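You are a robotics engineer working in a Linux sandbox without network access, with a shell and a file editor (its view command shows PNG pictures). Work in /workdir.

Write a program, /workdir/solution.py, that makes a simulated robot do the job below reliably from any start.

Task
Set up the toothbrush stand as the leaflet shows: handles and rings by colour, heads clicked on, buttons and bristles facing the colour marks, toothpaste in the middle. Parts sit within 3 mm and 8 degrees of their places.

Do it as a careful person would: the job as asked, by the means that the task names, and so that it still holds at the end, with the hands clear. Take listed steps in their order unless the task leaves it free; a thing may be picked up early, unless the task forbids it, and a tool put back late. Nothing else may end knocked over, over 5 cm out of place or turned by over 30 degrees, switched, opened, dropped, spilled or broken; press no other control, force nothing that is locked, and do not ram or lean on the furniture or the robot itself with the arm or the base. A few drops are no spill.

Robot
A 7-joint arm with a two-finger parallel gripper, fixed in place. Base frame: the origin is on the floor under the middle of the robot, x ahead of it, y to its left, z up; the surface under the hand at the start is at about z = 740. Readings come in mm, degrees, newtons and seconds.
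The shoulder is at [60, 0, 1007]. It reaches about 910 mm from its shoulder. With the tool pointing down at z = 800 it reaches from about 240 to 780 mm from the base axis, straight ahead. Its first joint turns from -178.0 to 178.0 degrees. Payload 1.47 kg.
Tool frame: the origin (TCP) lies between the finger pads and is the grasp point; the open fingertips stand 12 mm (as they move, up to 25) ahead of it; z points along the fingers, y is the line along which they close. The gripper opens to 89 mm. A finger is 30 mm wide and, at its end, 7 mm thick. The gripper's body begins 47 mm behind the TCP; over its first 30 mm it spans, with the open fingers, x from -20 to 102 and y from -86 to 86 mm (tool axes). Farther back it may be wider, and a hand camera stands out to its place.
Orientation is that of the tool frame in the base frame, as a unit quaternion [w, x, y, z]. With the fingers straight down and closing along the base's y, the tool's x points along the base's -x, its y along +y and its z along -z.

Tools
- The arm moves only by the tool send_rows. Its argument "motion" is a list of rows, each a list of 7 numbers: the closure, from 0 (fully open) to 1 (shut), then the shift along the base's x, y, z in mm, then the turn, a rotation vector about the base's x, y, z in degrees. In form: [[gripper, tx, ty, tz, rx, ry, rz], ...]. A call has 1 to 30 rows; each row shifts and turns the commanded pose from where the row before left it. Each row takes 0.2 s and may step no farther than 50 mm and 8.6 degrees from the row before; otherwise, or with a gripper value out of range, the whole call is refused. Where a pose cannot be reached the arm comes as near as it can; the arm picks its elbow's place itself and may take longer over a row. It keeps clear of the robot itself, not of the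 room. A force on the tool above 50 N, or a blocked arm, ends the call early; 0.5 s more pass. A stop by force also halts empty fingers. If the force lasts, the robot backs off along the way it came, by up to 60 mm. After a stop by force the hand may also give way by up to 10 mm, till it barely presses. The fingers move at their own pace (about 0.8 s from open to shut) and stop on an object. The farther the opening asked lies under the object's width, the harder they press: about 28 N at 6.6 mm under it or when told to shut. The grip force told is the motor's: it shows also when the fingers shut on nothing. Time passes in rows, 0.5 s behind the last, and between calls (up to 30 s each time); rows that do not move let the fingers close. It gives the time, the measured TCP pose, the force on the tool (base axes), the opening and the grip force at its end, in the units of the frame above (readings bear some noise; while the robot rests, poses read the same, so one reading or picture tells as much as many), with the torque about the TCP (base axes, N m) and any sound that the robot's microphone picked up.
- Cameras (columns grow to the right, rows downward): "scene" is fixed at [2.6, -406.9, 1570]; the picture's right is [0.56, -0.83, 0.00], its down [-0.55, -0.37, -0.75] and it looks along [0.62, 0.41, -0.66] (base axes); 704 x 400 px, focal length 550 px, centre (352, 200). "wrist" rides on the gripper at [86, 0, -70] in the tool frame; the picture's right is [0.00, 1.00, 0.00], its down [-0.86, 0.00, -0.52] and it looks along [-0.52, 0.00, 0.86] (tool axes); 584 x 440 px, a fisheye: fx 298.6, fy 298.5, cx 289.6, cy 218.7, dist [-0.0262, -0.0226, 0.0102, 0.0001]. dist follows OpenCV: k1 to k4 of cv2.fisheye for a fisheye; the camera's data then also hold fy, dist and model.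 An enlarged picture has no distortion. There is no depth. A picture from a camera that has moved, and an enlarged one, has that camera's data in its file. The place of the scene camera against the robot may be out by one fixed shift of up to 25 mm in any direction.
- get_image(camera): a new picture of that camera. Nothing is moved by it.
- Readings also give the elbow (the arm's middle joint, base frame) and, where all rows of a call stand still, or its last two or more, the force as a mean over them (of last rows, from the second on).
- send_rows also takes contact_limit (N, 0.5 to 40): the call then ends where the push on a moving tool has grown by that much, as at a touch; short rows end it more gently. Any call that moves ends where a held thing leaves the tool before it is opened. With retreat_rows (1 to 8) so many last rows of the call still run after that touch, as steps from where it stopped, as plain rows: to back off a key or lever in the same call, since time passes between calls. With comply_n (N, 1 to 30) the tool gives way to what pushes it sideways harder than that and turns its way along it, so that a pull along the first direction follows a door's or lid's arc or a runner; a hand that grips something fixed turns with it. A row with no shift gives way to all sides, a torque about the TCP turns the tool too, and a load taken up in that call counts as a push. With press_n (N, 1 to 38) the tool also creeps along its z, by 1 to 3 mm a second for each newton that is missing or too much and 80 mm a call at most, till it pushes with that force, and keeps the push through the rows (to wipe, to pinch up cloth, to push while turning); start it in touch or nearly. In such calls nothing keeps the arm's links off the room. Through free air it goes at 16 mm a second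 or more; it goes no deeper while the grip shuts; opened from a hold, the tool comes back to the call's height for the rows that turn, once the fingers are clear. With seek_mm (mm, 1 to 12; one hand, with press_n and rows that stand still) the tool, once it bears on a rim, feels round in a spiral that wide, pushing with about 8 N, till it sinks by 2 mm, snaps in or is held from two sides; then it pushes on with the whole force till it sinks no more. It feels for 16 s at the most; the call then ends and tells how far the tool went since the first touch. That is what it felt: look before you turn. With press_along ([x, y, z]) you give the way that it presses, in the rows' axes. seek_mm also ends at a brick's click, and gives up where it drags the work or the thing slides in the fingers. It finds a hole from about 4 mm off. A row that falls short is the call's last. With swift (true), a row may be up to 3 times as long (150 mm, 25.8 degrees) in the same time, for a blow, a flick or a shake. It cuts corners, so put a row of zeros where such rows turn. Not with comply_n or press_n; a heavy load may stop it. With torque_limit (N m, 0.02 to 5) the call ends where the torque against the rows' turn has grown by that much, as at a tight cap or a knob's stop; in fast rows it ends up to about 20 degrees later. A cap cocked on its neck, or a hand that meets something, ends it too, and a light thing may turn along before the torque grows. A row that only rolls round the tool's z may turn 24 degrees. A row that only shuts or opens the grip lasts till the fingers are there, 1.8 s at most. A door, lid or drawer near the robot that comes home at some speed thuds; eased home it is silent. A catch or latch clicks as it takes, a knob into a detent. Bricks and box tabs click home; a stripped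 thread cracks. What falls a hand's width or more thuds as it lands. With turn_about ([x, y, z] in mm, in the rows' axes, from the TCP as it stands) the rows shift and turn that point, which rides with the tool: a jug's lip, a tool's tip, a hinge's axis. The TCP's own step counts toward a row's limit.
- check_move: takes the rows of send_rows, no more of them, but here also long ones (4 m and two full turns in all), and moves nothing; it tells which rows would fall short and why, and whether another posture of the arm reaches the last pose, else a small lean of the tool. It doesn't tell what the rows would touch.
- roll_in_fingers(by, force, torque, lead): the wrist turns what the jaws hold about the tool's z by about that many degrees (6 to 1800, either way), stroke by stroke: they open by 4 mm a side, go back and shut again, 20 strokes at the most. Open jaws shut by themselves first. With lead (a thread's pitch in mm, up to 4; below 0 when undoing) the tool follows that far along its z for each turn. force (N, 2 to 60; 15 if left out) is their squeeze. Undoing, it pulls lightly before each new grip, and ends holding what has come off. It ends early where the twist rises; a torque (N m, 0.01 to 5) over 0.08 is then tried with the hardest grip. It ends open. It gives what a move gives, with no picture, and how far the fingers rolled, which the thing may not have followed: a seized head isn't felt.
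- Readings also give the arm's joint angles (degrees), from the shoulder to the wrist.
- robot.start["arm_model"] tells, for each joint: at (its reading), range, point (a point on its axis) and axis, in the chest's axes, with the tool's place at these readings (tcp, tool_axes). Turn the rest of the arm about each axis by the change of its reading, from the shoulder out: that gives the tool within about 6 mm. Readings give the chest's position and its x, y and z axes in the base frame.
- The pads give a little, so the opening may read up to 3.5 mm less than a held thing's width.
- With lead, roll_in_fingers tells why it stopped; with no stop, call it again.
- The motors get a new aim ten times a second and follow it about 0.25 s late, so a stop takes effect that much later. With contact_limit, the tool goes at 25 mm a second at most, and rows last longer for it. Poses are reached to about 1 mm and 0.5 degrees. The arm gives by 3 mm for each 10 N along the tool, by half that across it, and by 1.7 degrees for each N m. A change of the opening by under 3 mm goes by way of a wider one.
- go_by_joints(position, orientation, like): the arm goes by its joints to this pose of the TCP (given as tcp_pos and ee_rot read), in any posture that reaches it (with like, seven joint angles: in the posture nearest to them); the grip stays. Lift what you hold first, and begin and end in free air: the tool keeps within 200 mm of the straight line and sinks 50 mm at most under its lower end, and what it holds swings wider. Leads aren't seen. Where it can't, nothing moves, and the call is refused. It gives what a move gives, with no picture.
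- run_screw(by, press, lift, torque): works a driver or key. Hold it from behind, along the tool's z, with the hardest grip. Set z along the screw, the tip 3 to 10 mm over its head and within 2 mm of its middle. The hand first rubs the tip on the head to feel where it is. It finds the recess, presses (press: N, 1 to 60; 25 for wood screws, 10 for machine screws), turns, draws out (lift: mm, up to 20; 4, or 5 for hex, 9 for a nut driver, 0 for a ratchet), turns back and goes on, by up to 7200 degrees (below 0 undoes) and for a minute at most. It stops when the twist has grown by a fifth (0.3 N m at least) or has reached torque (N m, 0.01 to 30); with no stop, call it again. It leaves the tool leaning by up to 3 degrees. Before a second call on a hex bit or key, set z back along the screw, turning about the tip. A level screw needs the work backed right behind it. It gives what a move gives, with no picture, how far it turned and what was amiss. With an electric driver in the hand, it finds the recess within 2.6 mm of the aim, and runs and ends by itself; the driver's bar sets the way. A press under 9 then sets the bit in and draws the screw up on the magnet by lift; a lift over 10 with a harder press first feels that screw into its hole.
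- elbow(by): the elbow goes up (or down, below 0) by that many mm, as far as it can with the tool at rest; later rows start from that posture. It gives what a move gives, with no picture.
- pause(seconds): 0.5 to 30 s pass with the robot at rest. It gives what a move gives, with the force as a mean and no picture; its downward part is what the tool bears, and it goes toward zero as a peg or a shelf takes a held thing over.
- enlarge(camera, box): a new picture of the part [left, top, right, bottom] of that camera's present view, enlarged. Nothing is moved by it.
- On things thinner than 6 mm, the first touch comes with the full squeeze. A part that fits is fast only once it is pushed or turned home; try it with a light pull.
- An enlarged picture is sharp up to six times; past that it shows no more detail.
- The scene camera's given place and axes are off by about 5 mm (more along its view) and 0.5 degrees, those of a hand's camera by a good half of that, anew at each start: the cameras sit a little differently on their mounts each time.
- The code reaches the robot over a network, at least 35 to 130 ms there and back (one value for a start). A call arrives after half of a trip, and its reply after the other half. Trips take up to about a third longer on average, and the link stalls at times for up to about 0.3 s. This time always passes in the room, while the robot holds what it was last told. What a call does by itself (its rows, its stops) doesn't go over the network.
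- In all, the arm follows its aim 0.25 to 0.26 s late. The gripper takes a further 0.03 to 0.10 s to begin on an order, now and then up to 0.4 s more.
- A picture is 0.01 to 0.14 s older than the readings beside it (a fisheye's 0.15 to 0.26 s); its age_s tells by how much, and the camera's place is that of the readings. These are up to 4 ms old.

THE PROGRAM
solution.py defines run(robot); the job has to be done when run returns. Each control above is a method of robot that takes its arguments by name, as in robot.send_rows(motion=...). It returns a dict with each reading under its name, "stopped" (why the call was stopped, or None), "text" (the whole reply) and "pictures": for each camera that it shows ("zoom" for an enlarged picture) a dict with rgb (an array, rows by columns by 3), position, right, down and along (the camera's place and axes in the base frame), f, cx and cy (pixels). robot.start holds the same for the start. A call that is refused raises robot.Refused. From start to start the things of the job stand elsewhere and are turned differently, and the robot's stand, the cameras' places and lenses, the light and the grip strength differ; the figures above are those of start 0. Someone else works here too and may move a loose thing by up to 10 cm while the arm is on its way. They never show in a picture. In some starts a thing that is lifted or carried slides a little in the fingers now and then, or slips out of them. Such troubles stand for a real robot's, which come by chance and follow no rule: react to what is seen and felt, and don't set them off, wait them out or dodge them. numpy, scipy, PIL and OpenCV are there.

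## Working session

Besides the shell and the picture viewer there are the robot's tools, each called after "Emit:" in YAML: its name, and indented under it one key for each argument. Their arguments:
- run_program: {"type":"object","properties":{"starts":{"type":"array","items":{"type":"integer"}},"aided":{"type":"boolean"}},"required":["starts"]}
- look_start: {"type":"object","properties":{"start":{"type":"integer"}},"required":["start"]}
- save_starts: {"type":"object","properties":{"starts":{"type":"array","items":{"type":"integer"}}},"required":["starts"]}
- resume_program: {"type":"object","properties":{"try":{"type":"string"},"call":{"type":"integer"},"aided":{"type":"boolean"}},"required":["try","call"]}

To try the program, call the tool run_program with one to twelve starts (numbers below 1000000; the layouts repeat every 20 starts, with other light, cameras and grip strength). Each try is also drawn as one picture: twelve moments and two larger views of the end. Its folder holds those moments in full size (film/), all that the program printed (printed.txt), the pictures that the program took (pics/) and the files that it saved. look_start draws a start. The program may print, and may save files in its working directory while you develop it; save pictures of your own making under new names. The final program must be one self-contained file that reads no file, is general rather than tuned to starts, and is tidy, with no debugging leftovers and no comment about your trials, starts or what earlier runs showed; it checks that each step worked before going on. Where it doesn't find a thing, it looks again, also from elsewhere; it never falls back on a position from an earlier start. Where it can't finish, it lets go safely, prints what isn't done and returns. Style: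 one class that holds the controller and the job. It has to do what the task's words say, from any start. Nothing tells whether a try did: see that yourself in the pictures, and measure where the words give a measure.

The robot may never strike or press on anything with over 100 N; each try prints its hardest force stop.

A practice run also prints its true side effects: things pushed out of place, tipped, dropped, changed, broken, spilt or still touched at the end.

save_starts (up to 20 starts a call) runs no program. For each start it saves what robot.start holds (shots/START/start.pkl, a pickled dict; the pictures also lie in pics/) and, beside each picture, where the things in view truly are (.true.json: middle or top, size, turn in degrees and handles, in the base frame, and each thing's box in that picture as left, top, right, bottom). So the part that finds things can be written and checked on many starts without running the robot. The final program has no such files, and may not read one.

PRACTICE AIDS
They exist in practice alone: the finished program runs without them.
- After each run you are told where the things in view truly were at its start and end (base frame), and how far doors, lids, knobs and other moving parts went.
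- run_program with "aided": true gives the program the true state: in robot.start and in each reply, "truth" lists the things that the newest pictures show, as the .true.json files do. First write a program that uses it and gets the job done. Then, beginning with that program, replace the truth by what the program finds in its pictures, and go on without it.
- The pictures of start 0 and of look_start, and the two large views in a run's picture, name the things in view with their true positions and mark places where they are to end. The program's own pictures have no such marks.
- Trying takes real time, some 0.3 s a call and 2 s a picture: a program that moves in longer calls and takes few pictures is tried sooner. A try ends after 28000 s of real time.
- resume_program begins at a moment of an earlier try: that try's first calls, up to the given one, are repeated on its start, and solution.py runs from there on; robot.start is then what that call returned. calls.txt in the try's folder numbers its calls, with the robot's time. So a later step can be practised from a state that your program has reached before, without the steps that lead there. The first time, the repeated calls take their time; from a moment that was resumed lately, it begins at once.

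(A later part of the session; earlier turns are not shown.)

```bash
cd /workdir; cat src/b_vision.py
```

```text
# --------------------------------------------------------------------------- pictures

# Hue, half the hue's range, least and most saturation, least and most brightness. Hue and
# saturation are of log colour ratios about white; brightness is the log of that over the wood's.
TONES = dict(red=(-10, 27, 0.3, 9, -9, 9), orange=(-62, 26, 0.46, 9, -0.6, 9), wood=(-60, 32, 0.21, 0.6, -9, 9),
             green=(-133, 32, 0.15, 9, -9, 9), teal=(-177, 29, 0.17, 9, -9, 9), blue=(135, 35, 0.06, 0.3, -0.5, 9),
             bristle=(145, 42, 0.24, 9, -9, 9), purple=(55, 42, 0.16, 9, -9, 9), white=(0, 999, -9, 0.19, -0.35, 9),
             paper=(0, 999, -9, 0.17, -9, 9), pale=(0, 999, -9, 0.3, -0.6, 9), dark=(0, 999, -9, 0.2, -9, -0.15))
WHITE_FROM_WOOD = np.array([-0.19, 0.25])


def log_colour(rgb):
    logs = np.log(np.asarray(rgb, np.float32) + 4)
    return np.stack([logs[..., 0] - logs[..., 1], logs[..., 2] - logs[..., 1], logs.max(axis=-1)], axis=-1)


def neutral_of(rgb):
    """White's colour ratios and the wood's brightness, from a picture that mostly shows the table."""
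    height, width = rgb.shape[:2]
    pixels = rgb[height // 5:height * 3 // 5, width // 4:width * 3 // 4].reshape(-1, 3)
    logs = log_colour(pixels)
    warmth = logs[:, 0] - logs[:, 1]
    wood = np.abs(warmth - np.percentile(warmth, 70)) < 0.12
    unclipped = wood & (pixels[:, 0] <= max(250, np.percentile(pixels[wood, 0], 10)))
    return np.r_[np.median(logs[unclipped, :2], axis=0) + WHITE_FROM_WOOD, np.median(logs[wood, 2])]


def likeness(colour, tones):
    """From 0 to 1, how much each of the tones (log colours less the neutral) looks like a colour."""
    if colour == "mark":
        return np.max([likeness(each, tones) for each in COLOURS], axis=0)
    hue, spread, least, most, darkest, brightest = TONES[colour]
    saturation = np.hypot(tones[..., 0], tones[..., 1])
    margins = ((spread - np.abs(wrapped(bearing(tones) - hue))) / 14,
               (saturation - least) / (0.04 + 0.12 * max(least, 0)), (most - saturation) / 0.07,
               (tones[..., 2] - darkest) / 0.25, (brightest - tones[..., 2]) / 0.25)
    return np.clip(0.5 + np.min(margins, axis=0), 0, 1)


def new_view(picture, neutral, tool, opening):
    """The exposure changes from picture to picture, so brightness is taken against the wood in each."""
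    tones = (log_colour(picture["rgb"]) - neutral).astype(np.float32)
    wood = tones[::6, ::6, 2][likeness("wood", tones[::6, ::6]) > 0.5]
    if len(wood) > 600:
        tones[..., 2] -= np.median(wood)
    return SimpleNamespace(picture=picture, tool=tool, opening=opening, tones=tones, maps={}, origin=None, axes=None)


def aim_view(view, mount):
    """Places a view's camera, given the error of its mount (a shift and a turn in its own axes)."""
    picture = view.picture
    axes = Rotation.from_matrix([picture["right"], picture["down"], picture["along"]]).as_matrix()
    view.origin, view.axes = picture["position"] + mount[:3] @ axes, turn(mount[3:]) @ axes


def printed(view):
    """From 0 to 1, how much fine dark detail there is round each pixel."""
    brightness = view.tones[..., 2]
    ink = cv2.morphologyEx(brightness, cv2.MORPH_BLACKHAT, np.ones((9, 9))) > 0.12
    return np.clip(cv2.blur(ink.astype(np.float32), (71, 71)) / 0.05, 0, 1)


def without_glare(view):
    """A view's tones, scaled so that the wood nearby has its usual saturation; glare washes both out alike."""
    small = view.tones[::8, ::8]
    saturation = length(small[..., :2])
    warm = ((np.abs(bearing(small) - TONES["wood"][0]) < 30) & (saturation > 0.14) & (saturation < 0.45)).astype(float)
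    usual = length(WHITE_FROM_WOOD)
    local = cv2.GaussianBlur(warm * (saturation - usual), (0, 0), 9) / (cv2.GaussianBlur(warm, (0, 0), 9) + 0.02)
    scale = cv2.resize(usual / np.clip(usual + local, 0.2, 0.36), view.tones.shape[1::-1])
    return view.tones * np.stack([scale, scale, np.ones_like(scale)], axis=-1)


def colour_map(view, colour):
    if colour not in view.maps:
        view.maps[colour] = likeness(colour, without_glare(view) if colour == "orange" else view.tones)
        if colour == "paper":
            view.maps[colour] *= printed(view)
        if colour == "white":
            view.maps[colour] *= 1 - colour_map(view, "blue")
    return view.maps[colour]


def bent(angle, dist):
    square = angle * angle
    return angle * (1 + square * (dist[0] + square * (dist[1] + square * (dist[2] + square * dist[3]))))


def project(view, points):
    """The pixels (column, row) at which points appear."""
    picture, local = view.picture, (points - view.origin) @ view.axes.T
    if "dist" in picture:
        off_axis = np.hypot(local[..., 0], local[..., 1]) + 1e-9
        scale = bent(np.minimum(np.arctan2(off_axis, local[..., 2]), 1.5), picture["dist"]) / off_axis
    else:
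        scale = 1 / np.maximum(local[..., 2], 1)
    focal = [picture["f"], picture.get("fy", picture["f"])]
    return local[..., :2] * scale[..., None] * focal + [picture["cx"] - 0.5, picture["cy"] - 0.5]


def rays(view, pixels):
    picture = view.picture
    flat = (pixels - [picture["cx"] - 0.5, picture["cy"] - 0.5]) / picture["f"]
    if "dist" in picture:
        angles = np.linspace(0, 1.4, 200)
        flat = unit(flat) * np.tan(np.interp(length(flat), bent(angles, picture["dist"]), angles))[:, None]
    return unit(np.c_[flat, np.ones(len(flat))] @ view.axes)


def draw(view, things, hand=True):
    """Paints the hand and the things, far to near.

    Returns a picture of piece numbers (-1 where there is none) and, for each number,
    the thing (None for the hand), its piece, and the outline as pixels and as points.
    """
    height, width = view.tones.shape[:2]
    items = [(None, piece("hand", corners), view.tool) for corners in hand_pieces(view.opening) if hand]
    items += [(thing, part, thing.pose) for thing in things for part in thing.shape.pieces]
    drawn = []
    for thing, part, frame in items:
        points = carried(frame, part.corners)
        if ((points - view.origin) @ view.axes[2]).min() < 8:
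            continue
        pixels = project(view, points)
        if (pixels.max(axis=0) < 0).any() or (pixels.min(axis=0) > (width, height)).any():
            continue
        hull = cv2.convexHull(pixels.astype(np.float32), returnPoints=False)[:, 0]
        underlay = thing is not None and thing.shape.boxes and part.corners[:, 2].max() <= STAND_TOP + 1
        depth = 1e5 - part.corners[:, 2].max() if underlay else length(points.mean(axis=0) - view.origin)
        drawn.append((depth, thing, part, pixels[hull], points[hull]))
    drawn = [entry[1:] for entry in sorted(drawn, key=lambda entry: -entry[0])]
    numbers = np.full((height, width), -1, np.int16)
    for number, (_, _, pixels, _) in enumerate(drawn):
        cv2.fillConvexPoly(numbers, np.round(pixels * 16).astype(np.int32), number, shift=4)
    return numbers, drawn


def open_ground(view, thing, drawing, anywhere=False, through=("dark", "blue")):
    """Where in a view a thing could show: not where the drawing has the hand or other things, but for some colours."""
    numbers, drawn = drawing
    reach = np.inf if anywhere else length(middle_of(thing) - view.origin) + 10
    hides = [owner is not thing and length(points.mean(axis=0) - view.origin) < reach and part.colour not in through
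             for owner, part, _, points in drawn]
    covered = np.array(hides + [False])[numbers] | (view.picture["rgb"].max(axis=-1) < 12)
    ground = cv2.dilate(covered.astype(np.uint8), np.ones((3, 3))) == 0
    ground[[0, -1]], ground[:, [0, -1]] = False, False
    return ground


def sampled(image, pixels):
    """An image's values at the nearest pixels, or at its border."""
    columns = np.clip(pixels[..., 0] + 0.5, 0, image.shape[1] - 1).astype(int)
    return image[np.clip(pixels[..., 1] + 0.5, 0, image.shape[0] - 1).astype(int), columns]


def wood_round(spots, radius, views, things=()):
    """How much of a level circle round each spot shows as bare wood in some view, or lies by one of the things."""
    points = spots[:, None] + circle(radius, 0, 12)
    wood = [sampled(np.pad(colour_map(view, "wood"), 1), project(view, points) + 1) for view in views]
    return np.max(wood + [np.minimum(*distance_to(thing, points)) < 8 for thing in things], axis=0).mean(axis=1)


def agreement(shape, poses, views, grounds):
    """For each pose: how well the views' colours agree with the shape (up to 1), and in how many views' worth.

    The shape's colours should show within its outline, and should not go on just outside it.
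    """
    all_points = carried(poses, shape.points)
    all_normals = shape.normals @ np.swapaxes(poses[:, :3, :3], 1, 2)
    total, seen = np.zeros((2, len(poses)))
    for view, ground in zip(views, grounds):
        framed = sampled(ground, project(view, all_points[:, ::10])).any(axis=1)
        points, normals = all_points[framed], all_normals[framed]
        distance = length(view.origin - points)
        facing = np.sum(normals * (view.origin - points), axis=-1) / distance
        inside, rim = np.where(facing > 0.25, facing, 0), np.abs(facing) <= 0.25
        pixels = project(view, points + normals * (rim * (1.5 + 2 * distance / view.picture["f"]))[..., None])
        like, wood, shown = np.zeros(facing.shape), sampled(colour_map(view, "wood"), pixels), sampled(ground, pixels)
        for colour in set(shape.colours):
            like[:, shape.colours == colour] = sampled(colour_map(view, colour), pixels[:, shape.colours == colour])
        inside = inside * shown / (inside.sum(axis=1, keepdims=True) + 5)
        spill = np.sum(like * rim * shown, axis=1, keepdims=True) / (np.sum(rim * shown, axis=1, keepdims=True) + 3)
        votes = like * (shape.colours != "wood") - (1 - like) * (0.4 + 0.6 * wood) - 0.8 * spill
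        total[framed] += np.sum(inside * votes, axis=1)
        seen[framed] += inside.sum(axis=1)
    return total / (seen + 0.2), seen


def climb(shape, poses, views, grounds, jitter, random, frame=np.eye(3)):
    """Improves candidate poses by ever smaller random changes; returns the best and its agreement.

    The jitter is along and about the frame's axes, and lastly about the thing's own axis.
    """
    for step in range(9):
        scores, seen = agreement(shape, poses, views, grounds)
        best = poses[np.argsort(-scores * np.sqrt(seen + 0.1))[:max(4, 40 >> step)]]
        parents = best[np.arange(200) % len(best)]
        noise = random.normal(size=(200, 7)) * jitter * 0.72 ** step * random.uniform(0.2, 1.2, (200, 1))
        rotations = turn(noise[:, 3:6] @ frame.T) @ parents[:, :3, :3] @ spin(noise[:, 6])
        middles = carried(parents, shape.middle[None])[:, 0] + noise[:, :3] @ frame.T
        poses = np.concatenate([best, pose(middles - rotations @ shape.middle, rotations)])
    return best[0], agreement(shape, best[:1], views, grounds)[0][0]


def face_front(thing, views, grounds):
    """Spins a handle or a head till its button or bristles lie where they show; returns how well they do."""
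    colour = "white" if thing.kind == "handle" else "bristle"
    start, scores = thing.pose, []
    angles = np.arange(0, 360, 10.0)
    for angle in angles:
        thing.pose, score = start @ pose(rotation=spin(angle)), 0.0
        for view, ground in zip(views, grounds):
            numbers, drawn = draw(view, [thing], hand=False)
            front = np.array([part.colour == colour and part.weight > 1 for _, part, _, _ in drawn] + [False])
            pixel_area = (length(middle_of(thing) - view.origin) / view.picture["f"]) ** 2
            score += np.sum(colour_map(view, colour)[front[numbers] & ground] - 0.3) * pixel_area
        scores.append(score)
    thing.pose = start @ pose(rotation=spin(angles[np.argmax(scores)]))
    return max(scores)


def seed_poses(shape, colour, attitudes, views, grounds, random):
    """Turns each attitude at random, and slides it till one of its points of a colour meets a pixel of it."""
    origins, directions = [], []
    for view, ground in zip(views, grounds):
        mask = ((colour_map(view, colour) > 0.6) & ground).astype(np.uint8)
        _, blobs, stats, _ = cv2.connectedComponentsWithStats(mask)
        area = stats[blobs[rows, columns], cv2.CC_STAT_AREA]
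        kept = (area >= 5) & (random.random(len(area)) < 30 / area ** 0.7)
        directions.append(rays(view, np.c_[columns, rows][kept]))
        origins.append(np.tile(view.origin, (kept.sum(), 1)))
    origins, directions = np.concatenate(origins), np.concatenate(directions)
    downward = np.flatnonzero(directions[:, 2] < -0.25)
    if not len(downward):
        return attitudes[:0]
    chosen = random.choice(downward, len(attitudes))
    poses = pose(rotation=spin(random.uniform(0, 360, len(attitudes)))) @ attitudes
    sights = directions[chosen]
    own = np.flatnonzero(shape.colours == colour)[None].repeat(len(poses), axis=0)
    facing = np.einsum("npd,nd->np", shape.normals[own], np.einsum("nij,ni->nj", poses[:, :3, :3], -sights))
    probes = own[np.arange(len(poses)), np.argmax(facing * random.random(facing.shape), axis=1)]
    spots = np.einsum("nij,nj->ni", poses[:, :3, :3], shape.points[probes]) + poses[:, :3, 3]
    hits = origins[chosen] + sights * ((spots[:, 2] - origins[chosen, 2]) / sights[:, 2])[:, None]
    return shifted(poses, hits - spots)


def outline(view, thing, others):
    """Points on the visible colour edges of a thing, their outward normals in the picture, and their colours."""
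    numbers, drawn = draw(view, others + [thing])
    height, width = numbers.shape
    colours = np.array([part.colour for _, part, _, _ in drawn] + ["none"])
    own = np.array([owner is thing for owner, *_ in drawn] + [False])
    step = max(2.5, view.picture["f"] / length(middle_of(thing) - view.origin))
    found = [(np.zeros((0, 3)), np.zeros((0, 2)), colours[:0])]
    for number, (owner, part, pixels, points) in enumerate(drawn):
        if owner is not thing or not part.sharp:
            continue
        sides = np.roll(pixels, -1, axis=0) - pixels
        ends = np.cumsum(length(sides))
        along = np.arange(step / 2, ends[-1], step)
        side = np.searchsorted(ends, along)
        share = 1 - ((ends[side] - along) / length(sides)[side])[:, None]
        spots = points[side] + share * (np.roll(points, -1, axis=0) - points)[side]
        normals = unit(sides[side]) @ [[0, -1], [1, 0]]
        near = np.round(project(view, spots)[:, None] + normals[:, None] * [[-2], [2], [3.5]]).astype(int)
        framed = ((near > 2) & (near < (width - 3, height - 3))).all(axis=(1, 2))
        shown = numbers[np.clip(near[..., 1], 0, height - 1), np.clip(near[..., 0], 0, width - 1)]
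        alike = colours[shown] == part.colour
        kept = framed & own[shown[:, 0]] & alike[:, 0] & ~alike[:, 1:].any(axis=1) & (shown[:, 1] < number)
        found.append((spots[kept], normals[kept], colours[np.full(kept.sum(), number)]))
    return [np.concatenate(column_) for column_ in zip(*found)]


def edge_strengths(view, pixels, normals, colours, reach):
    """Along each normal: the offsets at which the given colour seems to end, and how clearly it does."""
    offsets = np.arange(-reach - 3, reach + 4)
    lines = pixels[:, None] + normals[:, None] * offsets[:, None]
    tones = 0
    for across in (-1, 0, 1):
        spots = (lines + across * normals[:, None, ::-1] * [1, -1]).astype(np.float32)
        tones = tones + cv2.remap(view.tones, spots, None, cv2.INTER_LINEAR, borderMode=cv2.BORDER_REPLICATE) / 3
    like = np.zeros(tones.shape[:2])
    for colour in set(colours):
        like[colours == colour] = likeness("pale" if colour == "white" else colour, tones[colours == colour])
    rgb = np.exp(tones[..., 2:] + np.stack([tones[..., 0], 0 * like, tones[..., 1]], axis=-1)
                 - np.maximum(0, tones[..., :2].max(axis=-1, keepdims=True)))
    slope = length(rgb[:, 2:] - rgb[:, :-2])
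    before, here, after = slope[:, 1:-3], slope[:, 2:-2], slope[:, 3:-1]
    change = length((tones[:, 5:-1] - tones[:, 1:-5]) * [1.5, 1.5, 1])
    ending = np.where((colours == "white")[:, None], 1, 1 - 0.9 * like[:, 6:])
    strengths = ((here > before) & (here >= after)) * np.clip(change / 0.2 - 0.25, 0, 1) * like[:, :-6] * ending
    peaks = np.clip(0.5 * (before - after) / np.minimum(before - 2 * here + after, -1e-9), -0.5, 0.5)
    return offsets[3:-3] + peaks, strengths


def edge_terms(view, thing, others, frame, pivot, search):
    """A view's edge candidates in mm, and how each edge moves with the unknowns.

    These are the thing's pose, the camera's mount, and small errors in the shape's size and stoutness.
    """
    points, normals, colours = outline(view, thing, others)
    if len(points) < 8:
        return None
    pixels = project(view, points)
    slopes = np.stack([np.sum((project(view, points + 0.01 * axis) - pixels) * normals, axis=1) / 0.01
                       for axis in np.eye(3)], axis=1)
    scale = length(slopes)
    offsets, strengths = edge_strengths(view, pixels, normals, colours, int(np.clip(search * scale.mean(), 3, 45)))
    slopes /= scale[:, None]
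    local, local_slopes = (points - view.origin) @ view.axes.T, slopes @ view.axes.T
    jacobian = np.c_[slopes @ frame, np.radians(np.cross(points - pivot, slopes)) @ frame,
                     -local_slopes, np.radians(np.cross(local, local_slopes)),
                     np.sum(slopes * (points - middle_of(thing)), axis=1) / thing.shape.reach, np.ones(len(points))]
    return SimpleNamespace(offsets=offsets / scale[:, None], strengths=strengths, jacobian=jacobian,
                           noise=0.1 + 0.25 / scale.mean())


def fit(thing, views, others, freedom, frame=np.eye(3), pivot=None, search=4.0, mount=None):
    """Moves a thing till its outline lies on the edges in the views.

    The freedom tells how far it may be off along and about the frame's axes through the pivot.
    A given mount error is refined along with it. Returns the share of the outline that met an edge.
    """
    start = thing.pose
    pivot = middle_of(thing) if pivot is None else pivot
    stiffness = 1 / np.square(np.r_[freedom, [1e-5] * 6 if mount is None else [4, 4, 4, 0.5, 0.5, 0.5], 0.25, 0.12])
    state = np.r_[np.zeros(6), np.zeros(6) if mount is None else mount, 0, 0]
    share = 0.0
    for widths in ((0.6, 0.45, 0.3, 0.2), (0.25, 0.15, 0.1, 0), (0.1, 0, 0), (0, 0)):
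        terms = [edge_terms(view, thing, others, frame, pivot + frame @ state[:3], search * (0.4 + 1.5 * widths[0]))
                 for view in views]
        terms = [term for term in terms if term]
        if not terms:
            break
        change = np.zeros(len(state))
        for width in np.repeat(widths, 2):
            normal, pull, met = np.diag(stiffness), -stiffness * (state + change), []
            for term in terms:
                misses = term.offsets - (term.jacobian @ change)[:, None]
                weights = term.strengths * np.exp(-0.5 * (misses / max(width * search, 2 * term.noise)) ** 2)
                met.append(weights.max(axis=1))
                weights /= (weights.sum(axis=1, keepdims=True) + 0.15) * term.noise ** 2 * 24
                normal += term.jacobian.T @ (term.jacobian * weights.sum(axis=1)[:, None])
                pull += term.jacobian.T @ (weights * misses).sum(axis=1)
            change += np.linalg.solve(normal, pull)
            share = np.concatenate(met).mean()
        state[:12] += change[:12]
        rotation = turn(frame @ state[3:6])
        thing.pose = pose(pivot + frame @ state[:3] - rotation @ pivot, rotation) @ start
        if mount is not None:
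            mount[:] = state[6:12]
            for view in views:
                aim_view(view, mount)
    return share
```

```bash
cd /workdir; cat src/c_plans.py
```

```text
# --------------------------------------------------------------------------- grasps and clearances

# Ways to grip a standing part: the fingers' lean from its axis, how far above its foot their lowest
# corner is, how far its axis lies ahead of that corner, and a cost.
STANDING_GRIPS = dict(handle=((30, 100, 7, 0), (18, 100, 10.5, 0.1), (45, 100, 2, 0.2), (60, 100, -3, 0.8)),
                      ring=((15, 2, 8, 0), (25, 2, 4, 0.1), (35, 2, 1.7, 0.4), (45, 2, 0, 1.2)),
                      head=((20, 2.5, 5.6, 0), (30, 2.5, 2.7, 0.1), (40, 2.5, 0.8, 0.3), (50, 2.5, -0.5, 1.2)),
                      paste=((30, 88, 7, 0.5), (45, 84, 2, 0), (60, 84, -3, 0.1), (75, 84, -8, 0.5)))
# For a lying part: how far past its axis the fingers may reach, and where along it their corner may be.
LYING_DEPTHS = dict(handle=(11.5, 7), ring=(8, 5), head=(5, 3.5), paste=(14, 8))
LYING_STATIONS = dict(handle=(40, 88, 10), ring=(1.5,), head=(2.5,), paste=(60, 95, 20))
# How deep a part goes onto or into its host, and over how much of that it is a close fit.
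DEPTH = dict(handle=30.0, ring=SHAFT_TOP - SHOULDER, head=SHAFT_TOP - NECK_TOP, paste=26.0)
ENTERED = dict(handle=10.0, ring=4.5, head=13.5, paste=10.0)
# Where a head rests on its handle till it is clicked on.
LOOSE_SEAT = (0, 0, NECK_TOP + 6)
# How far a held part may have slid down in the fingers.
SLIDES = dict(handle=(0, 4, 8, 12, 16), ring=(0, 3), head=(0, 3, 6, 9), paste=(0, 4, 8, 12, 16))
# What a seated part may be seen to be off by: sideways, in height, in tilt and in spin.
TOLERANCES = dict(handle=(2.5, 2.5, 5, 5), ring=(2.5, 4, 5, 5), head=(2.5, 2.5, 5, 5), paste=(2.5, 2.5, 5, 5))
APPROACH = dict(handle=80.0, ring=50.0, head=85.0, paste=80.0)
# By how much the open fingers are wider than a part; at a head they have to pass its bristles.
PICK_GAP = dict(handle=14.0, ring=14.0, head=18.0, paste=14.0)
RELEASE_GAP = dict(handle=10.0, ring=10.0, head=18.0, paste=10.0)
LEAST_GAP, LIFT_GAP, TRAVEL_GAP = 3.5, 15.0, 28.0
TURNS = np.arange(0, 360, 10.0)


def lying(part):
    return tilt_of(part.pose) > 45


def axis_frame(axis, side):
    """Axes with a given z, and y as near to a given direction as that allows."""
    across = unit(np.cross(side, axis))
    return np.c_[across, np.cross(axis, across), axis]


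def laid_down(downward):
    """The rotation of a part that lies with a given direction of its own facing down."""
    return turn([0, 90, 0]) @ spin(-bearing(downward))


def clicked(part):
    """Whether a part is a head that has snapped down onto a handle's neck."""
    return part.kind == "head" and bool(part.host) and part.host.kind == "handle" and part.seat[2] < NECK_TOP + 1


def righted(ring):
    """Of a ring's two alike poses, the one whose top faces up or, on its edge, away from the robot."""
    upward = UP if abs(ring[2, 2]) > 0.7 else ring[:3, 3] * [1, 1, 0]
    return ring if ring[:3, 2] @ upward > 0 else ring @ pose(UP * HEIGHT["ring"], turn([180, 0, 0]))


def grasps_of(part):
    """Tool poses in the part's own frame, and their costs."""
    if lying(part):
        leans = range(78, 120, 10) if part.kind == "ring" else range(45, 140, 15)
        grips = [(lean, low, 2 * FINGER_HALF_WIDTH * max(0, np.cos(np.radians(lean))) - depth,
                  abs(lean - 60) / 80 + 0.3 * far + 0.8 * shallow)
                 for lean in leans for far, low in enumerate(LYING_STATIONS[part.kind])
                 for shallow, depth in enumerate(LYING_DEPTHS[part.kind])]
        azimuths = bearing(-part.pose[2, :3]) + np.array([0, -12, 12, -30, 30])
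    else:
        grips, azimuths = STANDING_GRIPS[part.kind], TURNS
    azimuth, lean, low, ahead, cost = np.array([(azimuth, *grip) for grip in grips for azimuth in azimuths]).T
    rotations = leaning(azimuth, lean)
    corners = np.einsum("nij,nj->ni", spin(azimuth), np.c_[-ahead, 0 * low, low])
    tip = finger_joints(WIDTH[part.kind])[0][1]
    grasps = pose(corners - rotations @ [-FINGER_HALF_WIDTH, 0, tip], rotations)
    if part.kind == "head":
        bristles = carried(np.linalg.inv(grasps), facing_front(circle(6.4, 10.8, 12), 0, BRUSH_Z))
        cost = cost + 2.5 * np.any((np.abs(bristles[..., 1]) > 9) & (bristles[..., 0] < 17), axis=1)
    if not lying(part):
        return grasps, cost
    cost = cost + np.abs(azimuth - azimuths[0]) / 20
    return np.concatenate([grasps, grasps @ pose(rotation=spin(180.0))]), np.r_[cost, cost + 0.5]


def drawn_back(tools, distance):
    return shifted(tools, -distance * tools[..., :3, 2])


def gaps_of(points, radii, things, table, slack=0.0, hosts=()):
    """For each set of balls, the least gap to the table and the things.

    The slack is added where a ball may come close: to flat supports, and to the hosts.
    """
    radii, slack = (np.broadcast_to(each, points.shape[:-1]) for each in (radii, slack))
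    gaps = np.minimum(points[..., 2] - table - radii + slack, 60)
    for thing in things:
        near = length(points - middle_of(thing)) - radii < thing.shape.reach + 60
        if near.any():
            round_parts, flat_parts = distance_to(thing, points[near])
            round_parts += slack[near] * any(thing is host for host in hosts)
            gaps[near] = np.minimum(gaps[near], np.minimum(round_parts, flat_parts + slack[near]) - radii[near])
    return gaps.min(axis=-1)


def hand_gaps(tools, opening, things, table, hosts=None):
    """With hosts given, the finger plates are at work and may come close to them and to the table."""
    balls, plates = hand_balls(opening)
    slack = 9.0 * (np.arange(len(balls)) < plates) * (hosts is not None)
    return gaps_of(carried(tools, balls[:, :3]), balls[:, 3], things, table, slack, hosts or ())


def strain_of(joints, reached):
    """The cost of postures: near the end of the reach or of the roll, or with the wrist nearly straight."""
    cost = (joints[:, 6] / 130) ** 4 + (np.maximum(0, 35 - joints[:, 5]) / 22) ** 2
    cost += (np.maximum(0, 60 - joints[:, 3]) / 22) ** 2 + (np.maximum(0, 10 - joints[:, 1]) / 35) ** 2
    return np.where(reached & (joints[:, 5] > 12), cost, np.inf)


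def crowding_of(gaps, wanted=18.0, least=LEAST_GAP):
    return np.where(gaps > least, 3 * (np.maximum(0, wanted - gaps) / (wanted - least)) ** 2, np.inf)


def paced(path, gaps):
    """Picks one pose a row from a fine path: slow near things and at both ends."""
    steps = length(np.diff(path[:, :3, 3], axis=0))
    turns = length(turn_between(path[:-1], path[1:]))
    done = np.cumsum(steps + 4 * turns)
    speeds = np.minimum(5 + 0.7 * np.maximum(gaps[1:], 0), np.sqrt(50 + 22 * np.minimum(done, done[-1] - done)))
    times = np.r_[0, np.cumsum(np.maximum(steps, 6 * turns) / np.minimum(speeds, 45) + 1e-9)]
    marks = np.interp(np.linspace(0, times[-1], int(times[-1]) + 2)[1:], times, np.arange(len(path)))
    lower = np.minimum(marks.astype(int), len(path) - 2)
    return np.concatenate([between(path[index], path[index + 1], [mark - index]) for index, mark in zip(lower, marks)])


def straight(first, second, step):
    """Poses from the first (left out) to the second, at most a step apart."""
    span = max(length(second[:3, 3] - first[:3, 3]), 6 * length(turn_between(first, second)))
    return between(first, second, np.linspace(0, 1, int(span / step) + 2)[1:])
```

```bash
cd /workdir; sed -n 1,420p src/d_job.py
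```

```text
# --------------------------------------------------------------------------- the job

TABLE_HEIGHT = 740.0
SHOULDER_SPOT = np.array([60.0, 0.0, 0.0])
# Wide views of the table: azimuth, radius and height over the table of the tool, and its lean.
SURVEYS = (((32, 540, 320, 45), (0, 540, 320, 45), (-32, 540, 320, 45),
            (-36, 410, 320, 22), (0, 410, 320, 22), (36, 410, 320, 22)),
           ((48, 620, 270, 30), (16, 660, 270, 30), (-16, 660, 270, 30), (-48, 620, 270, 30),
            (-55, 420, 270, 15), (-18, 420, 270, 15), (18, 420, 270, 15), (55, 420, 270, 15)))
# Views of the stand: how far round it from straight ahead, how slanted, and from how far.
STAND_VIEWS = ((0, 10, 300), (-80, 40, 300), (-60, 2, 240), (0, 40, 380), (60, 2, 240), (80, 40, 300))
TELLTALE = dict(leaflet="paper", rack="blue", paste="green", head="white")
FIXED = 1e-4
STEPS = ("handle", "ring", "head", "paste")


def new_place(kind, colour, part, host, seat, after=None):
    """Where a part belongs: at a seat in its host's frame, after the part of another place."""
    return SimpleNamespace(kind=kind, colour=colour, part=part, host=host, seat=seat, after=after, done=False, tries=0)


class StandJob:
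    """The controller and the job. A step that goes wrong raises RuntimeError and is tried anew."""

    def __init__(self, robot):
        self.robot, self.chain = robot, arm_chain(robot.start)
        self.random = np.random.default_rng(0)
        self.table, self.mount, self.neutral = TABLE_HEIGHT, np.zeros(6), None
        self.leaflet, self.stand, self.rack = new_thing("leaflet"), new_thing("stand", ("mark",) * 4), new_thing("rack")
        self.handles = {colour: new_thing("handle", colour) for colour in COLOURS}
        self.rings = {colour: new_thing("ring", colour) for colour in COLOURS}
        self.heads, self.paste = [new_thing("head") for _ in PEGS], new_thing("paste")
        self.things = [self.leaflet, self.stand, *self.handles.values(), self.paste, self.rack,
                       *self.heads, *self.rings.values()]
        self.places, self.overview = [], []
        self.held, self.hold, self.opening, self.snaps = None, None, FULL_OPENING, 0
        self.note(robot.start)
        self.aim = self.tool

    # ----------------------------------------------------------------------- moving

    def note(self, reply):
        self.reading = reply
        self.snaps += "snap" in reply.get("text", "")
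        self.tool = pose(reply["tcp_pos"], Rotation.from_quat(np.roll(reply["ee_rot"], -1)).as_matrix())
        if self.held:
            self.put(self.held, self.tool @ self.hold)

    def send(self, path, **options):
        """Sends one pose a row. Returns why the tool was stopped, if it was."""
        path = np.array([self.aim, *path])
        rows = np.c_[np.full(len(path) - 1, 1 - self.opening / FULL_OPENING),
                     np.diff(path[:, :3, 3], axis=0), turn_between(path[:-1], path[1:])]
        for first in range(0, len(rows), 30):
            self.note(self.robot.send_rows(motion=rows[first:first + 30].tolist(), **options))
            if self.reading["stopped"]:
                break
        self.aim = self.tool if self.reading["stopped"] else path[-1]
        return self.reading["stopped"]

    def follow(self, path, rests=0, **options):
        """Goes along a path and rests for some rows. Returns whether a touch stopped the tool."""
        stopped = self.send([*path] + [path[-1]] * rests, **options)
        short = length(self.tool[:3, 3] - self.aim[:3, 3]) > 7 or length(turn_between(self.tool, self.aim)) > 3
        if short:
            self.send([*straight(self.aim, self.tool, 10)] + [self.tool] * 2)
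            self.aim = self.tool
        if self.held and (self.reading["opening"] < 4 or "left the tool" in (stopped or "")):
            self.check_hold()
        if short and "contact_limit" not in options:
            raise RuntimeError("the arm fell short of its aim")
        return bool(stopped or short)

    def check_hold(self):
        self.note(self.robot.pause(seconds=2))
        if self.reading["opening"] < 4:
            part, self.held = self.held, None
            part.lost, part.host = True, None
            raise RuntimeError(f"the {part.name} slipped out of the fingers")

    def slide(self, target, step=10.0, **options):
        return self.follow(straight(self.aim, target, step), **options)

    def settle(self, target, tolerance=0.5):
        """Trims the aim till the measured pose is the target."""
        for _ in range(6):
            miss = target[:3, 3] - self.tool[:3, 3]
            if length(miss * [1, 1, 0.7]) < tolerance or length(self.reading["force"]) > 4:
                break
            trim = between(self.tool, target, [0.5])[0] @ np.linalg.inv(self.tool)
            self.slide(trim @ self.aim, rests=1)
        self.aim = target

    def open_to(self, opening):
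        if opening != self.opening:
            self.opening = opening
            self.follow([self.aim])

    def known(self, *but):
        return [thing for thing in self.things if not thing.lost and all(thing is not other for other in but)]

    def gaps_along(self, path, joints, headroom=0.0):
        """At each pose, the least gap from the arm, the hand and its load to the things and the table."""
        load = [thing for thing in self.known() if thing is self.held or rests_on(thing, self.held)]
        things, floor = self.known(*load), self.table + headroom
        gaps = np.minimum(hand_gaps(path, self.reading["opening"], things, floor),
                          gaps_of(*arm_balls(self.chain, joints), things, floor))
        for thing in load:
            skins = carried(path @ np.linalg.inv(self.tool) @ thing.pose, thing.shape.skin)
            gaps = np.minimum(gaps, gaps_of(skins, 0, things, floor))
        return gaps

    def route(self, target):
        """A low and clear way to a pose: straight up or back, across by the joints, and straight in."""
        ends = np.array([self.aim, target])
        far = length(ends[1, :2, 3] - ends[0, :2, 3]) > 100
        lowest = np.maximum(ends[:, 2, 3], self.table + 215 * (far and not self.held))
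        rises, level = np.array([0, 30, 60, 100, 150, 210, 270])[:, None], np.array([1, 1, 0])
        heights = np.concatenate([lowest.max() + rises * [1, 1], lowest + rises][:1 + (np.ptp(lowest) > 40)])
        behind, inward = -unit(ends[:, :3, 2] * level), unit((SHOULDER_SPOT - ends[:, :3, 3]) * level)
        asides = np.array([0 * inward, 50 * inward, 110 * behind, 130 * inward])
        corners = np.repeat(shifted(ends, asides)[None], len(heights), axis=0)
        corners[..., 2, 3] = heights[:, None]
        postures, reached = inverse(self.chain, np.concatenate([ends, corners.reshape(-1, 4, 4)]))
        tolls = np.where((reached & (postures[:, 5] > 8))[2:].reshape(corners.shape[:3]), 0.4 * length(asides), np.inf)
        prices = (heights - lowest).mean(axis=1)[:, None, None] + tolls[:, :, None, 0] + tolls[:, None, :, 1]
        vias, best = postures[2:].reshape(corners.shape[:3] + (7,)), (np.inf, None, None)
        for rise, out, back in zip(*np.unravel_index(np.argsort(prices, axis=None), prices.shape)):
            if prices[rise, out, back] >= best[0]:
                break
            first, second = vias[rise, out, 0], vias[rise, back, 1]
            cruise = np.linspace(first, second, int(np.abs(second - first).max()) + 2)
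            across = forward(self.chain, cruise)[0]
            up, down = straight(self.aim, across[0], 8), straight(across[-1], target, 8)
            path = np.concatenate([[self.aim], up, across[1:], down])
            gaps = self.gaps_along(path, np.concatenate([np.linspace(postures[0], first, len(up) + 1), cruise[1:],
                                                         np.linspace(second, postures[1], len(down))]))
            steps = np.r_[0, length(np.diff(path[:, :3, 3], axis=0)) + length(turn_between(path[:-1], path[1:]))]
            cost = prices[rise, out, back] + np.sum(steps * np.maximum(0, TRAVEL_GAP - gaps) ** 2) / 40
            if cost < best[0] and gaps.min() > min(LEAST_GAP, gaps[0] - 1, gaps[-1] - 1):
                best = cost, path, gaps
        if best[1] is None:
            raise RuntimeError("there is no clear way")
        return best[1:]

    def travel(self, target):
        """Turning makes the elbow sink, so it is put up again after each stretch."""
        path, gaps = self.route(target)
        turned_by = np.r_[0, np.cumsum(length(turn_between(path[:-1], path[1:])))]
        cuts = np.searchsorted(turned_by, np.linspace(0, turned_by[-1], int(turned_by[-1] / 70) + 2)[1:-1])
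        for first, end in zip([0, *cuts], [*(cuts + 1), len(path)]):
            if self.follow(paced(path[first:end], gaps[first:end]), rests=2 * (end == len(path))):
                raise RuntimeError("the arm was stopped on its way")
            if self.drift() > 18:
                self.note(self.robot.elbow(by=300))

    def drift(self):
        """How far the joints have wandered from the posture that the plans count on."""
        return np.abs(inverse(self.chain, self.aim[None])[0][0] - self.reading["joint angles"]).max()

    def take_posture(self, target):
        """Goes up into free air, and on by the joints into the elbow-up posture at a pose."""
        self.slide(shifted(self.aim, UP * max(0, self.table + 360 - self.aim[2, 3])), step=25)
        self.note(self.robot.go_by_joints(position=target[:3, 3].tolist(),
                                          orientation=np.roll(Rotation.from_matrix(target[:3, :3]).as_quat(), 1).tolist(),
                                          like=inverse(self.chain, target[None])[0][0].tolist()))
        self.aim = target
        self.follow([target], rests=1)

    # ----------------------------------------------------------------------- looking

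    def view_of(self, picture):
        view = new_view(picture, self.neutral, self.tool, self.reading["opening"])
        aim_view(view, self.mount)
        return view

    def wide_picture(self):
        return self.robot.get_image(camera="wrist")["pictures"]["wrist"]

    def enlarged(self, middle, half):
        """An enlarged picture of a square of sights, given as their slopes against the camera's axis."""
        lens, steps = self.robot.start["pictures"]["wrist"], np.linspace(-half, half, 9)
        sights = np.stack(np.meshgrid(middle[0] + steps, middle[1] + steps, [1.0]), axis=-1)[:, :, 0]
        pixels = project(SimpleNamespace(picture=lens, origin=np.zeros(3), axes=np.eye(3)), sights)
        box = [pixels[:, 0, 0].max(), pixels[0, :, 1].max(), pixels[:, -1, 0].min(), pixels[-1, :, 1].min()]
        box = np.clip(box, 0, lens["rgb"].shape[1::-1] * 2).tolist()
        return self.view_of(self.robot.enlarge(camera="wrist", box=box)["pictures"]["zoom"])

    def broad_views(self):
        return [self.enlarged((across, -0.3), 0.5) for across in (-0.44, 0.44)]

    def close_view(self, points, margin=14.0):
        """An enlarged picture that takes in the points."""
        local = (carried(np.linalg.inv(self.tool), points) - CAMERA_PLACE) @ CAMERA_AXES.T
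        slopes = np.clip(local[:, :2] / np.maximum(local[:, 2:], 30), -0.85, 0.85)
        half = np.clip(np.ptp(slopes, axis=0).max() / 2 + margin / max(local[:, 2].min(), 60), 0.16, 0.9)
        return self.enlarged((slopes.min(axis=0) + slopes.max(axis=0)) / 2, half)

    def viewpoint(self, thing, azimuth, slant, distance=290.0):
        """A clear, reachable pose above all loose things, from which the camera looks nearly as asked, or None."""
        grid = np.array([(a, s, d) for a in np.arange(0, 360, 15) for s in (2, 14, 27, 40)
                         for d in distance * np.array([0.8, 1, 1.25])])
        sights, rotations = leaning(grid[:, 0], grid[:, 1])[:, :, 2], leaning(grid[:, 0], grid[:, 1] + 15)
        cameras = middle_of(thing) - sights * grid[:, 2:]
        tools = pose(cameras - rotations @ CAMERA_PLACE, rotations)
        joints, reached = inverse(self.chain, tools)
        cost = strain_of(joints, reached) + 6 * length(sights - leaning(azimuth, slant)[:, 2])
        cost += np.abs(grid[:, 2] - distance) / 90 + length(turn_between(tools, self.aim)) / 200
        cost += 0.12 * np.maximum(0, slant - 13 - grid[:, 1]) * (thing.kind == "handle")
        good = np.flatnonzero(np.isfinite(cost))
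        cost[good] += crowding_of(self.gaps_along(tools[good], joints[good], 150), 40, 20)
        blockers = [other for other in self.known(thing, self.held) if other.kind != "ring" and other is not thing.host
                    and other.host is not thing and thing is not self.stand]
        for share in (0.15, 0.5, 0.9):
            spot = carried(thing.pose, UP[None] * share * HEIGHT.get(thing.kind, 20))
            lines = spot + unit(cameras[good] - spot)[:, None] * np.arange(20, 220, 8)[:, None]
            cost[good] += 1.2 * (gaps_of(lines, 6, blockers, -np.inf) < 0)
        return tools[np.argmin(cost)] if np.isfinite(cost.min()) else None

    def look_at(self, thing, aside=0.0):
        """Goes to where a thing shows well, its front most of all, and takes an enlarged picture."""
        azimuth, slant = bearing(middle_of(thing) - SHOULDER_SPOT), 14
        if thing.kind in ("handle", "head", "paste") and not lying(thing):
            slant = 40
            if thing.kind != "paste" and not thing.lost and thing.faced:
                azimuth = bearing(thing.pose[:3, 1])
        elif thing.host or lying(thing) or self.propped(thing):
            slant = 40 if thing.host else 27
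        target = self.viewpoint(thing, azimuth + aside, slant)
        if target is None:
            return None
        self.travel(target)
        points = carried(thing.pose, thing.shape.corners)
        if thing.host and thing.host.kind == "handle":
            points = np.r_[points, carried(thing.host.pose, circle(13.5, 85, 8))]
        return self.close_view(points, margin=14 + 16 * thing.lost)

    def put(self, thing, new_pose):
        """Gives a thing a new pose, and takes along what sits on it."""
        for guest in self.known():
            if guest.host is thing:
                self.put(guest, new_pose @ np.linalg.inv(thing.pose) @ guest.pose)
        thing.pose = new_pose

    def propped(self, thing):
        """Whether a part has come to rest on something other than the table or a seat."""
        if thing.kind not in WIDTH or thing.host:
            return False
        return middle_of(thing)[2] - self.table > (WIDTH if lying(thing) else HEIGHT)[thing.kind] / 2 + 4

    def resting(self, thing):
        """A thing's pose, put right by what it rests on."""
        position, side, axis = thing.pose[:3, 3], thing.pose[:3, 1], thing.pose[:3, 2]
        if thing is self.held or self.propped(thing):
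            return thing.pose
        if thing.host:
            return pose((thing.host.pose @ pose(thing.seat))[:3, 3], axis_frame(thing.host.pose[:3, 2], side))
        if lying(thing):
            return pose([*position[:2], self.table + WIDTH[thing.kind] / 2], axis_frame(unit(axis * [1, 1, 0]), side))
        return pose([*position[:2], self.table], axis_frame(UP, side))

    def leeway(self, thing):
        """How far a thing may be off as it rests: along and about the axes of a frame, through a pivot."""
        turning = 8 if thing.kind not in ("ring", "paste") else FIXED
        if thing is self.held and thing.kind == "handle":
            turning = 2
        frame, pivot = np.eye(3), thing.pose[:3, 3]
        if thing is self.held:
            frame, pivot = axis_frame(thing.pose[:3, 2], self.tool[:3, 1]), carried(self.tool, 12 * UP[None])[0]
            freedom = (1, 0.5, 1, 0.5, 0.5, FIXED) if thing.kind == "ring" else (1, 0.5, 2, 0.5, 3, turning)
        elif self.propped(thing):
            frame, pivot, freedom = thing.pose[:3, :3], middle_of(thing), (3, 3, 3, 6, 6, turning * 2)
        elif lying(thing):
            frame, pivot = axis_frame(thing.pose[:3, 2], np.cross(UP, thing.pose[:3, 2])), middle_of(thing)
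            freedom = 0.5, 4, 4, 8, 1.5, turning * 2
        elif thing.host is None:
            freedom = 4, 4, 0.1, FIXED, FIXED, turning
        elif thing.host.kind == "handle":
            freedom = (0.7, 0.7, 1.5, 0.5, 0.5, FIXED) if thing.kind == "ring" else (0.3, 0.3, 0.5, 0.5, 0.5, turning)
        else:
            freedom = 1.5, 1.5, 0.3, 0.3, 0.3, turning
        return np.array(freedom, float), frame, pivot

    def measure(self, thing, views, roam=0.0, respin=True):
        """Fits a thing to views, after a search round its pose if it may roam.

        Returns the share of its outline that was seen, or 0 if it isn't there.
        """
        before, others = thing.pose, self.known(thing)
        others = [other for other in others if other.host is not thing or thing.kind == "handle"]
        thing.pose = self.resting(thing)
        grounds = [open_ground(view, thing, draw(view, others)) for view in views]
        if roam and thing.host is None:
            freedom, frame, _ = self.leeway(thing)
            jitter = np.r_[freedom[:5], 0 if thing.kind in WIDTH else 0.5] * roam
            thing.pose, _ = climb(thing.shape, thing.pose[None], views, grounds, np.r_[jitter, 0], self.random, frame)
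            thing.pose = self.resting(thing)
        if roam and respin and thing.kind in FRONTED:
            freedom, frame, pivot = self.leeway(thing)
            if thing.kind == "handle":
                fit(thing, views, others, np.r_[freedom[:5], FIXED], frame, pivot)
            thing.faced = face_front(thing, views, grounds) > dict(handle=20, head=8)[thing.kind]
        freedom, frame, pivot = self.leeway(thing)
        freedom[5] = freedom[5] if respin else min(freedom[5], 1.0)
        share = fit(thing, views, others, freedom, frame, pivot)
        score = agreement(thing.shape, thing.pose[None], views, grounds)[0][0]
        thing.quality = share, score
        found, thing.pose = thing.pose, before
        there = (share > 0.25 or score > 0.45) and (score > 0.2 or not thing.lost)
        if not (share > 0.5 if thing.lost and thing.kind == "head" else there):
            return 0.0
        self.put(thing, found)
        return share + 0.01

    def attitudes(self, thing, propped):
        """Ways in which a thing may rest, as stacks of poses, each with the jitter for a search."""
        if propped:
            rotations = Rotation.random(8000, self.random).as_matrix()
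            heights = self.table + self.random.uniform(WIDTH[thing.kind] / 2 + 4, 30 + HEIGHT[thing.kind] / 3, 8000)
            return [(pose(np.outer(heights, UP) - rotations @ thing.shape.middle, rotations), [4, 4, 4, 9, 9, 9, 25])]
        standing = pose(UP * self.table)[None].repeat(2000, axis=0), [4.5 + thing.shape.reach / 14] * 2 + [0, 0, 0, 10, 0]
        if thing.kind not in WIDTH or thing.pose is None:
            return [standing]
        level = turn([90 - 1.5 * (thing.kind == "head"), 0, 0]) @ spin(self.random.uniform(0, 360, 3000))
        return [standing, (pose(UP * (self.table + WIDTH[thing.kind] / 2), level), [6, 6, 0, 0, 0, 12, 30])]

    def plausible(self, thing, poses, views, others, propped):
        """Which poses are within reach and clear of the others, and on the table or, if propped, on one of them."""
        middles, size = carried(poses, thing.shape.middle[None]), length(np.ptp(thing.shape.corners, axis=0)[:2])
        radius = length(middles[:, 0, :2] - SHOULDER_SPOT[:2])
        kept = (radius > 230) & (radius < 930 + size / 2) & (gaps_of(middles, 3, others, -np.inf) > 0)
        if not propped and thing.kind == "head":
            neighbours = [other for other in others if other is not self.leaflet]
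            return kept & (wood_round(middles[:, 0] * [1, 1, 0] + UP * self.table, 48, views, neighbours) > 0.78)
        if not propped:
            return kept & (wood_round(poses[:, :3, 3], 40 + size / 4, views) > 0.25)
        skins, supports = carried(poses, thing.shape.skin), [each for each in others if each.kind in ("stand", "rack")]
        return kept & (gaps_of(skins, 0, supports, -np.inf) < 6) & (gaps_of(skins, 0, others, self.table) > -6)

    def search(self, thing, views, banned=(), propped=False):
        """The best pose for a thing anywhere on the table, or propped on the stand or the rack, and its agreement."""
        others = [other for other in self.known(thing) if not rests_on(other, thing)]
        grounds = [open_ground(view, thing, draw(view, others), True, ("dark", "blue") * propped) for view in views]
        colour = thing.colour[0] if thing is self.stand else TELLTALE.get(thing.kind, thing.colour)
        best = None, -1.0
        for poses, jitter in self.attitudes(thing, propped):
            poses = seed_poses(thing.shape, colour, poses, views, grounds, self.random)
            kept = self.plausible(thing, poses, views, others, propped)
            for spot in banned:
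                kept &= length(carried(poses, thing.shape.middle[None])[:, 0] - spot) > 20
            if kept.any():
                guess, score = climb(thing.shape, poses[kept], views, grounds, np.array(jitter), self.random)
                if score > best[1] and self.plausible(thing, guess[None], views, others, propped)[0]:
                    best = guess, score
        return best

    def survey(self, stations):
        self.overview = []
        for azimuth, radius, height, lean in stations:
            target = pose(spin(azimuth) @ [radius, 0, self.table + height] + SHOULDER_SPOT, leaning(azimuth, lean))
            if self.neutral is None:
                self.take_posture(target)
                self.neutral = neutral_of(self.wide_picture()["rgb"])
            else:
                self.travel(target)
            self.overview += self.broad_views()
        return self.overview

    def guesses(self, thing):
        """Poses at which a lost thing is worth a close look, from ever wider searches."""
        banned = []
        for stations in (None, *SURVEYS):
            views = self.survey(stations) if stations else self.broad_views()
            for _ in range(4 if stations else 1):
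                guess, score = self.search(thing, views, banned)
                if stations and score < 0.5 and thing.kind in WIDTH:
                    other, other_score = self.search(thing, views, banned, propped=True)
                    guess, score = (other, other_score) if other_score > score + 0.1 else (guess, score)
                if score < (0.12 if stations else 0.35):
                    break
                banned.append(carried(guess, thing.shape.middle[None])[0])
                yield righted(guess) if thing.kind == "ring" else guess

    def examine(self, thing, roam):
        """Looks at a thing from close by, from more sides if need be. Tells whether it is where it was thought."""
        if thing is self.stand:
            return self.calibrate(roam)
        views = []
        for aside in (0, 70, -70, 140):
            views.append(self.look_at(thing, aside))
            if views[-1] is None:
                return False
            if thing.host and thing.host.kind == "handle":
                self.measure(thing.host, views, respin=False)
            if not self.measure(thing, views, roam):
                return False
            fallen = lying(thing) or self.propped(thing)
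            if len(views) > 1 if fallen else thing.faced or thing.kind not in FRONTED:
                break
        thing.lost = False
        return True

    def seats_near(self, part):
        """The vacant seats into which a part may have dropped from where it last was, as (host, seat)."""
        seats = [(place.host, LOOSE_SEAT if part.kind == "head" else place.seat)
                 for place in self.places if place.kind == part.kind]
        seats += [(self.rack, [x, 0, RACK_TOP]) for x in PEGS if part.kind == "head"]
        for host, seat in seats:
            spot = (host.pose @ pose(seat))[:3, 3]
            taken = any(other.kind == part.kind and length(other.pose[:3, 3] - spot) < 9 for other in self.known(part))
            if not host.lost and not taken and length(spot[:2] - part.pose[:2, 3]) < 15:
                yield host, seat

    def locate(self, thing):
        """Measures a thing where it should be; failing that, wherever it can be found."""
        if not thing.lost and self.examine(thing, roam=0 if thing.host and thing.faced else 1):
            return
        if thing.host:
            self.locate(thing.host)
            if self.examine(thing, roam=1) or clicked(thing):
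```

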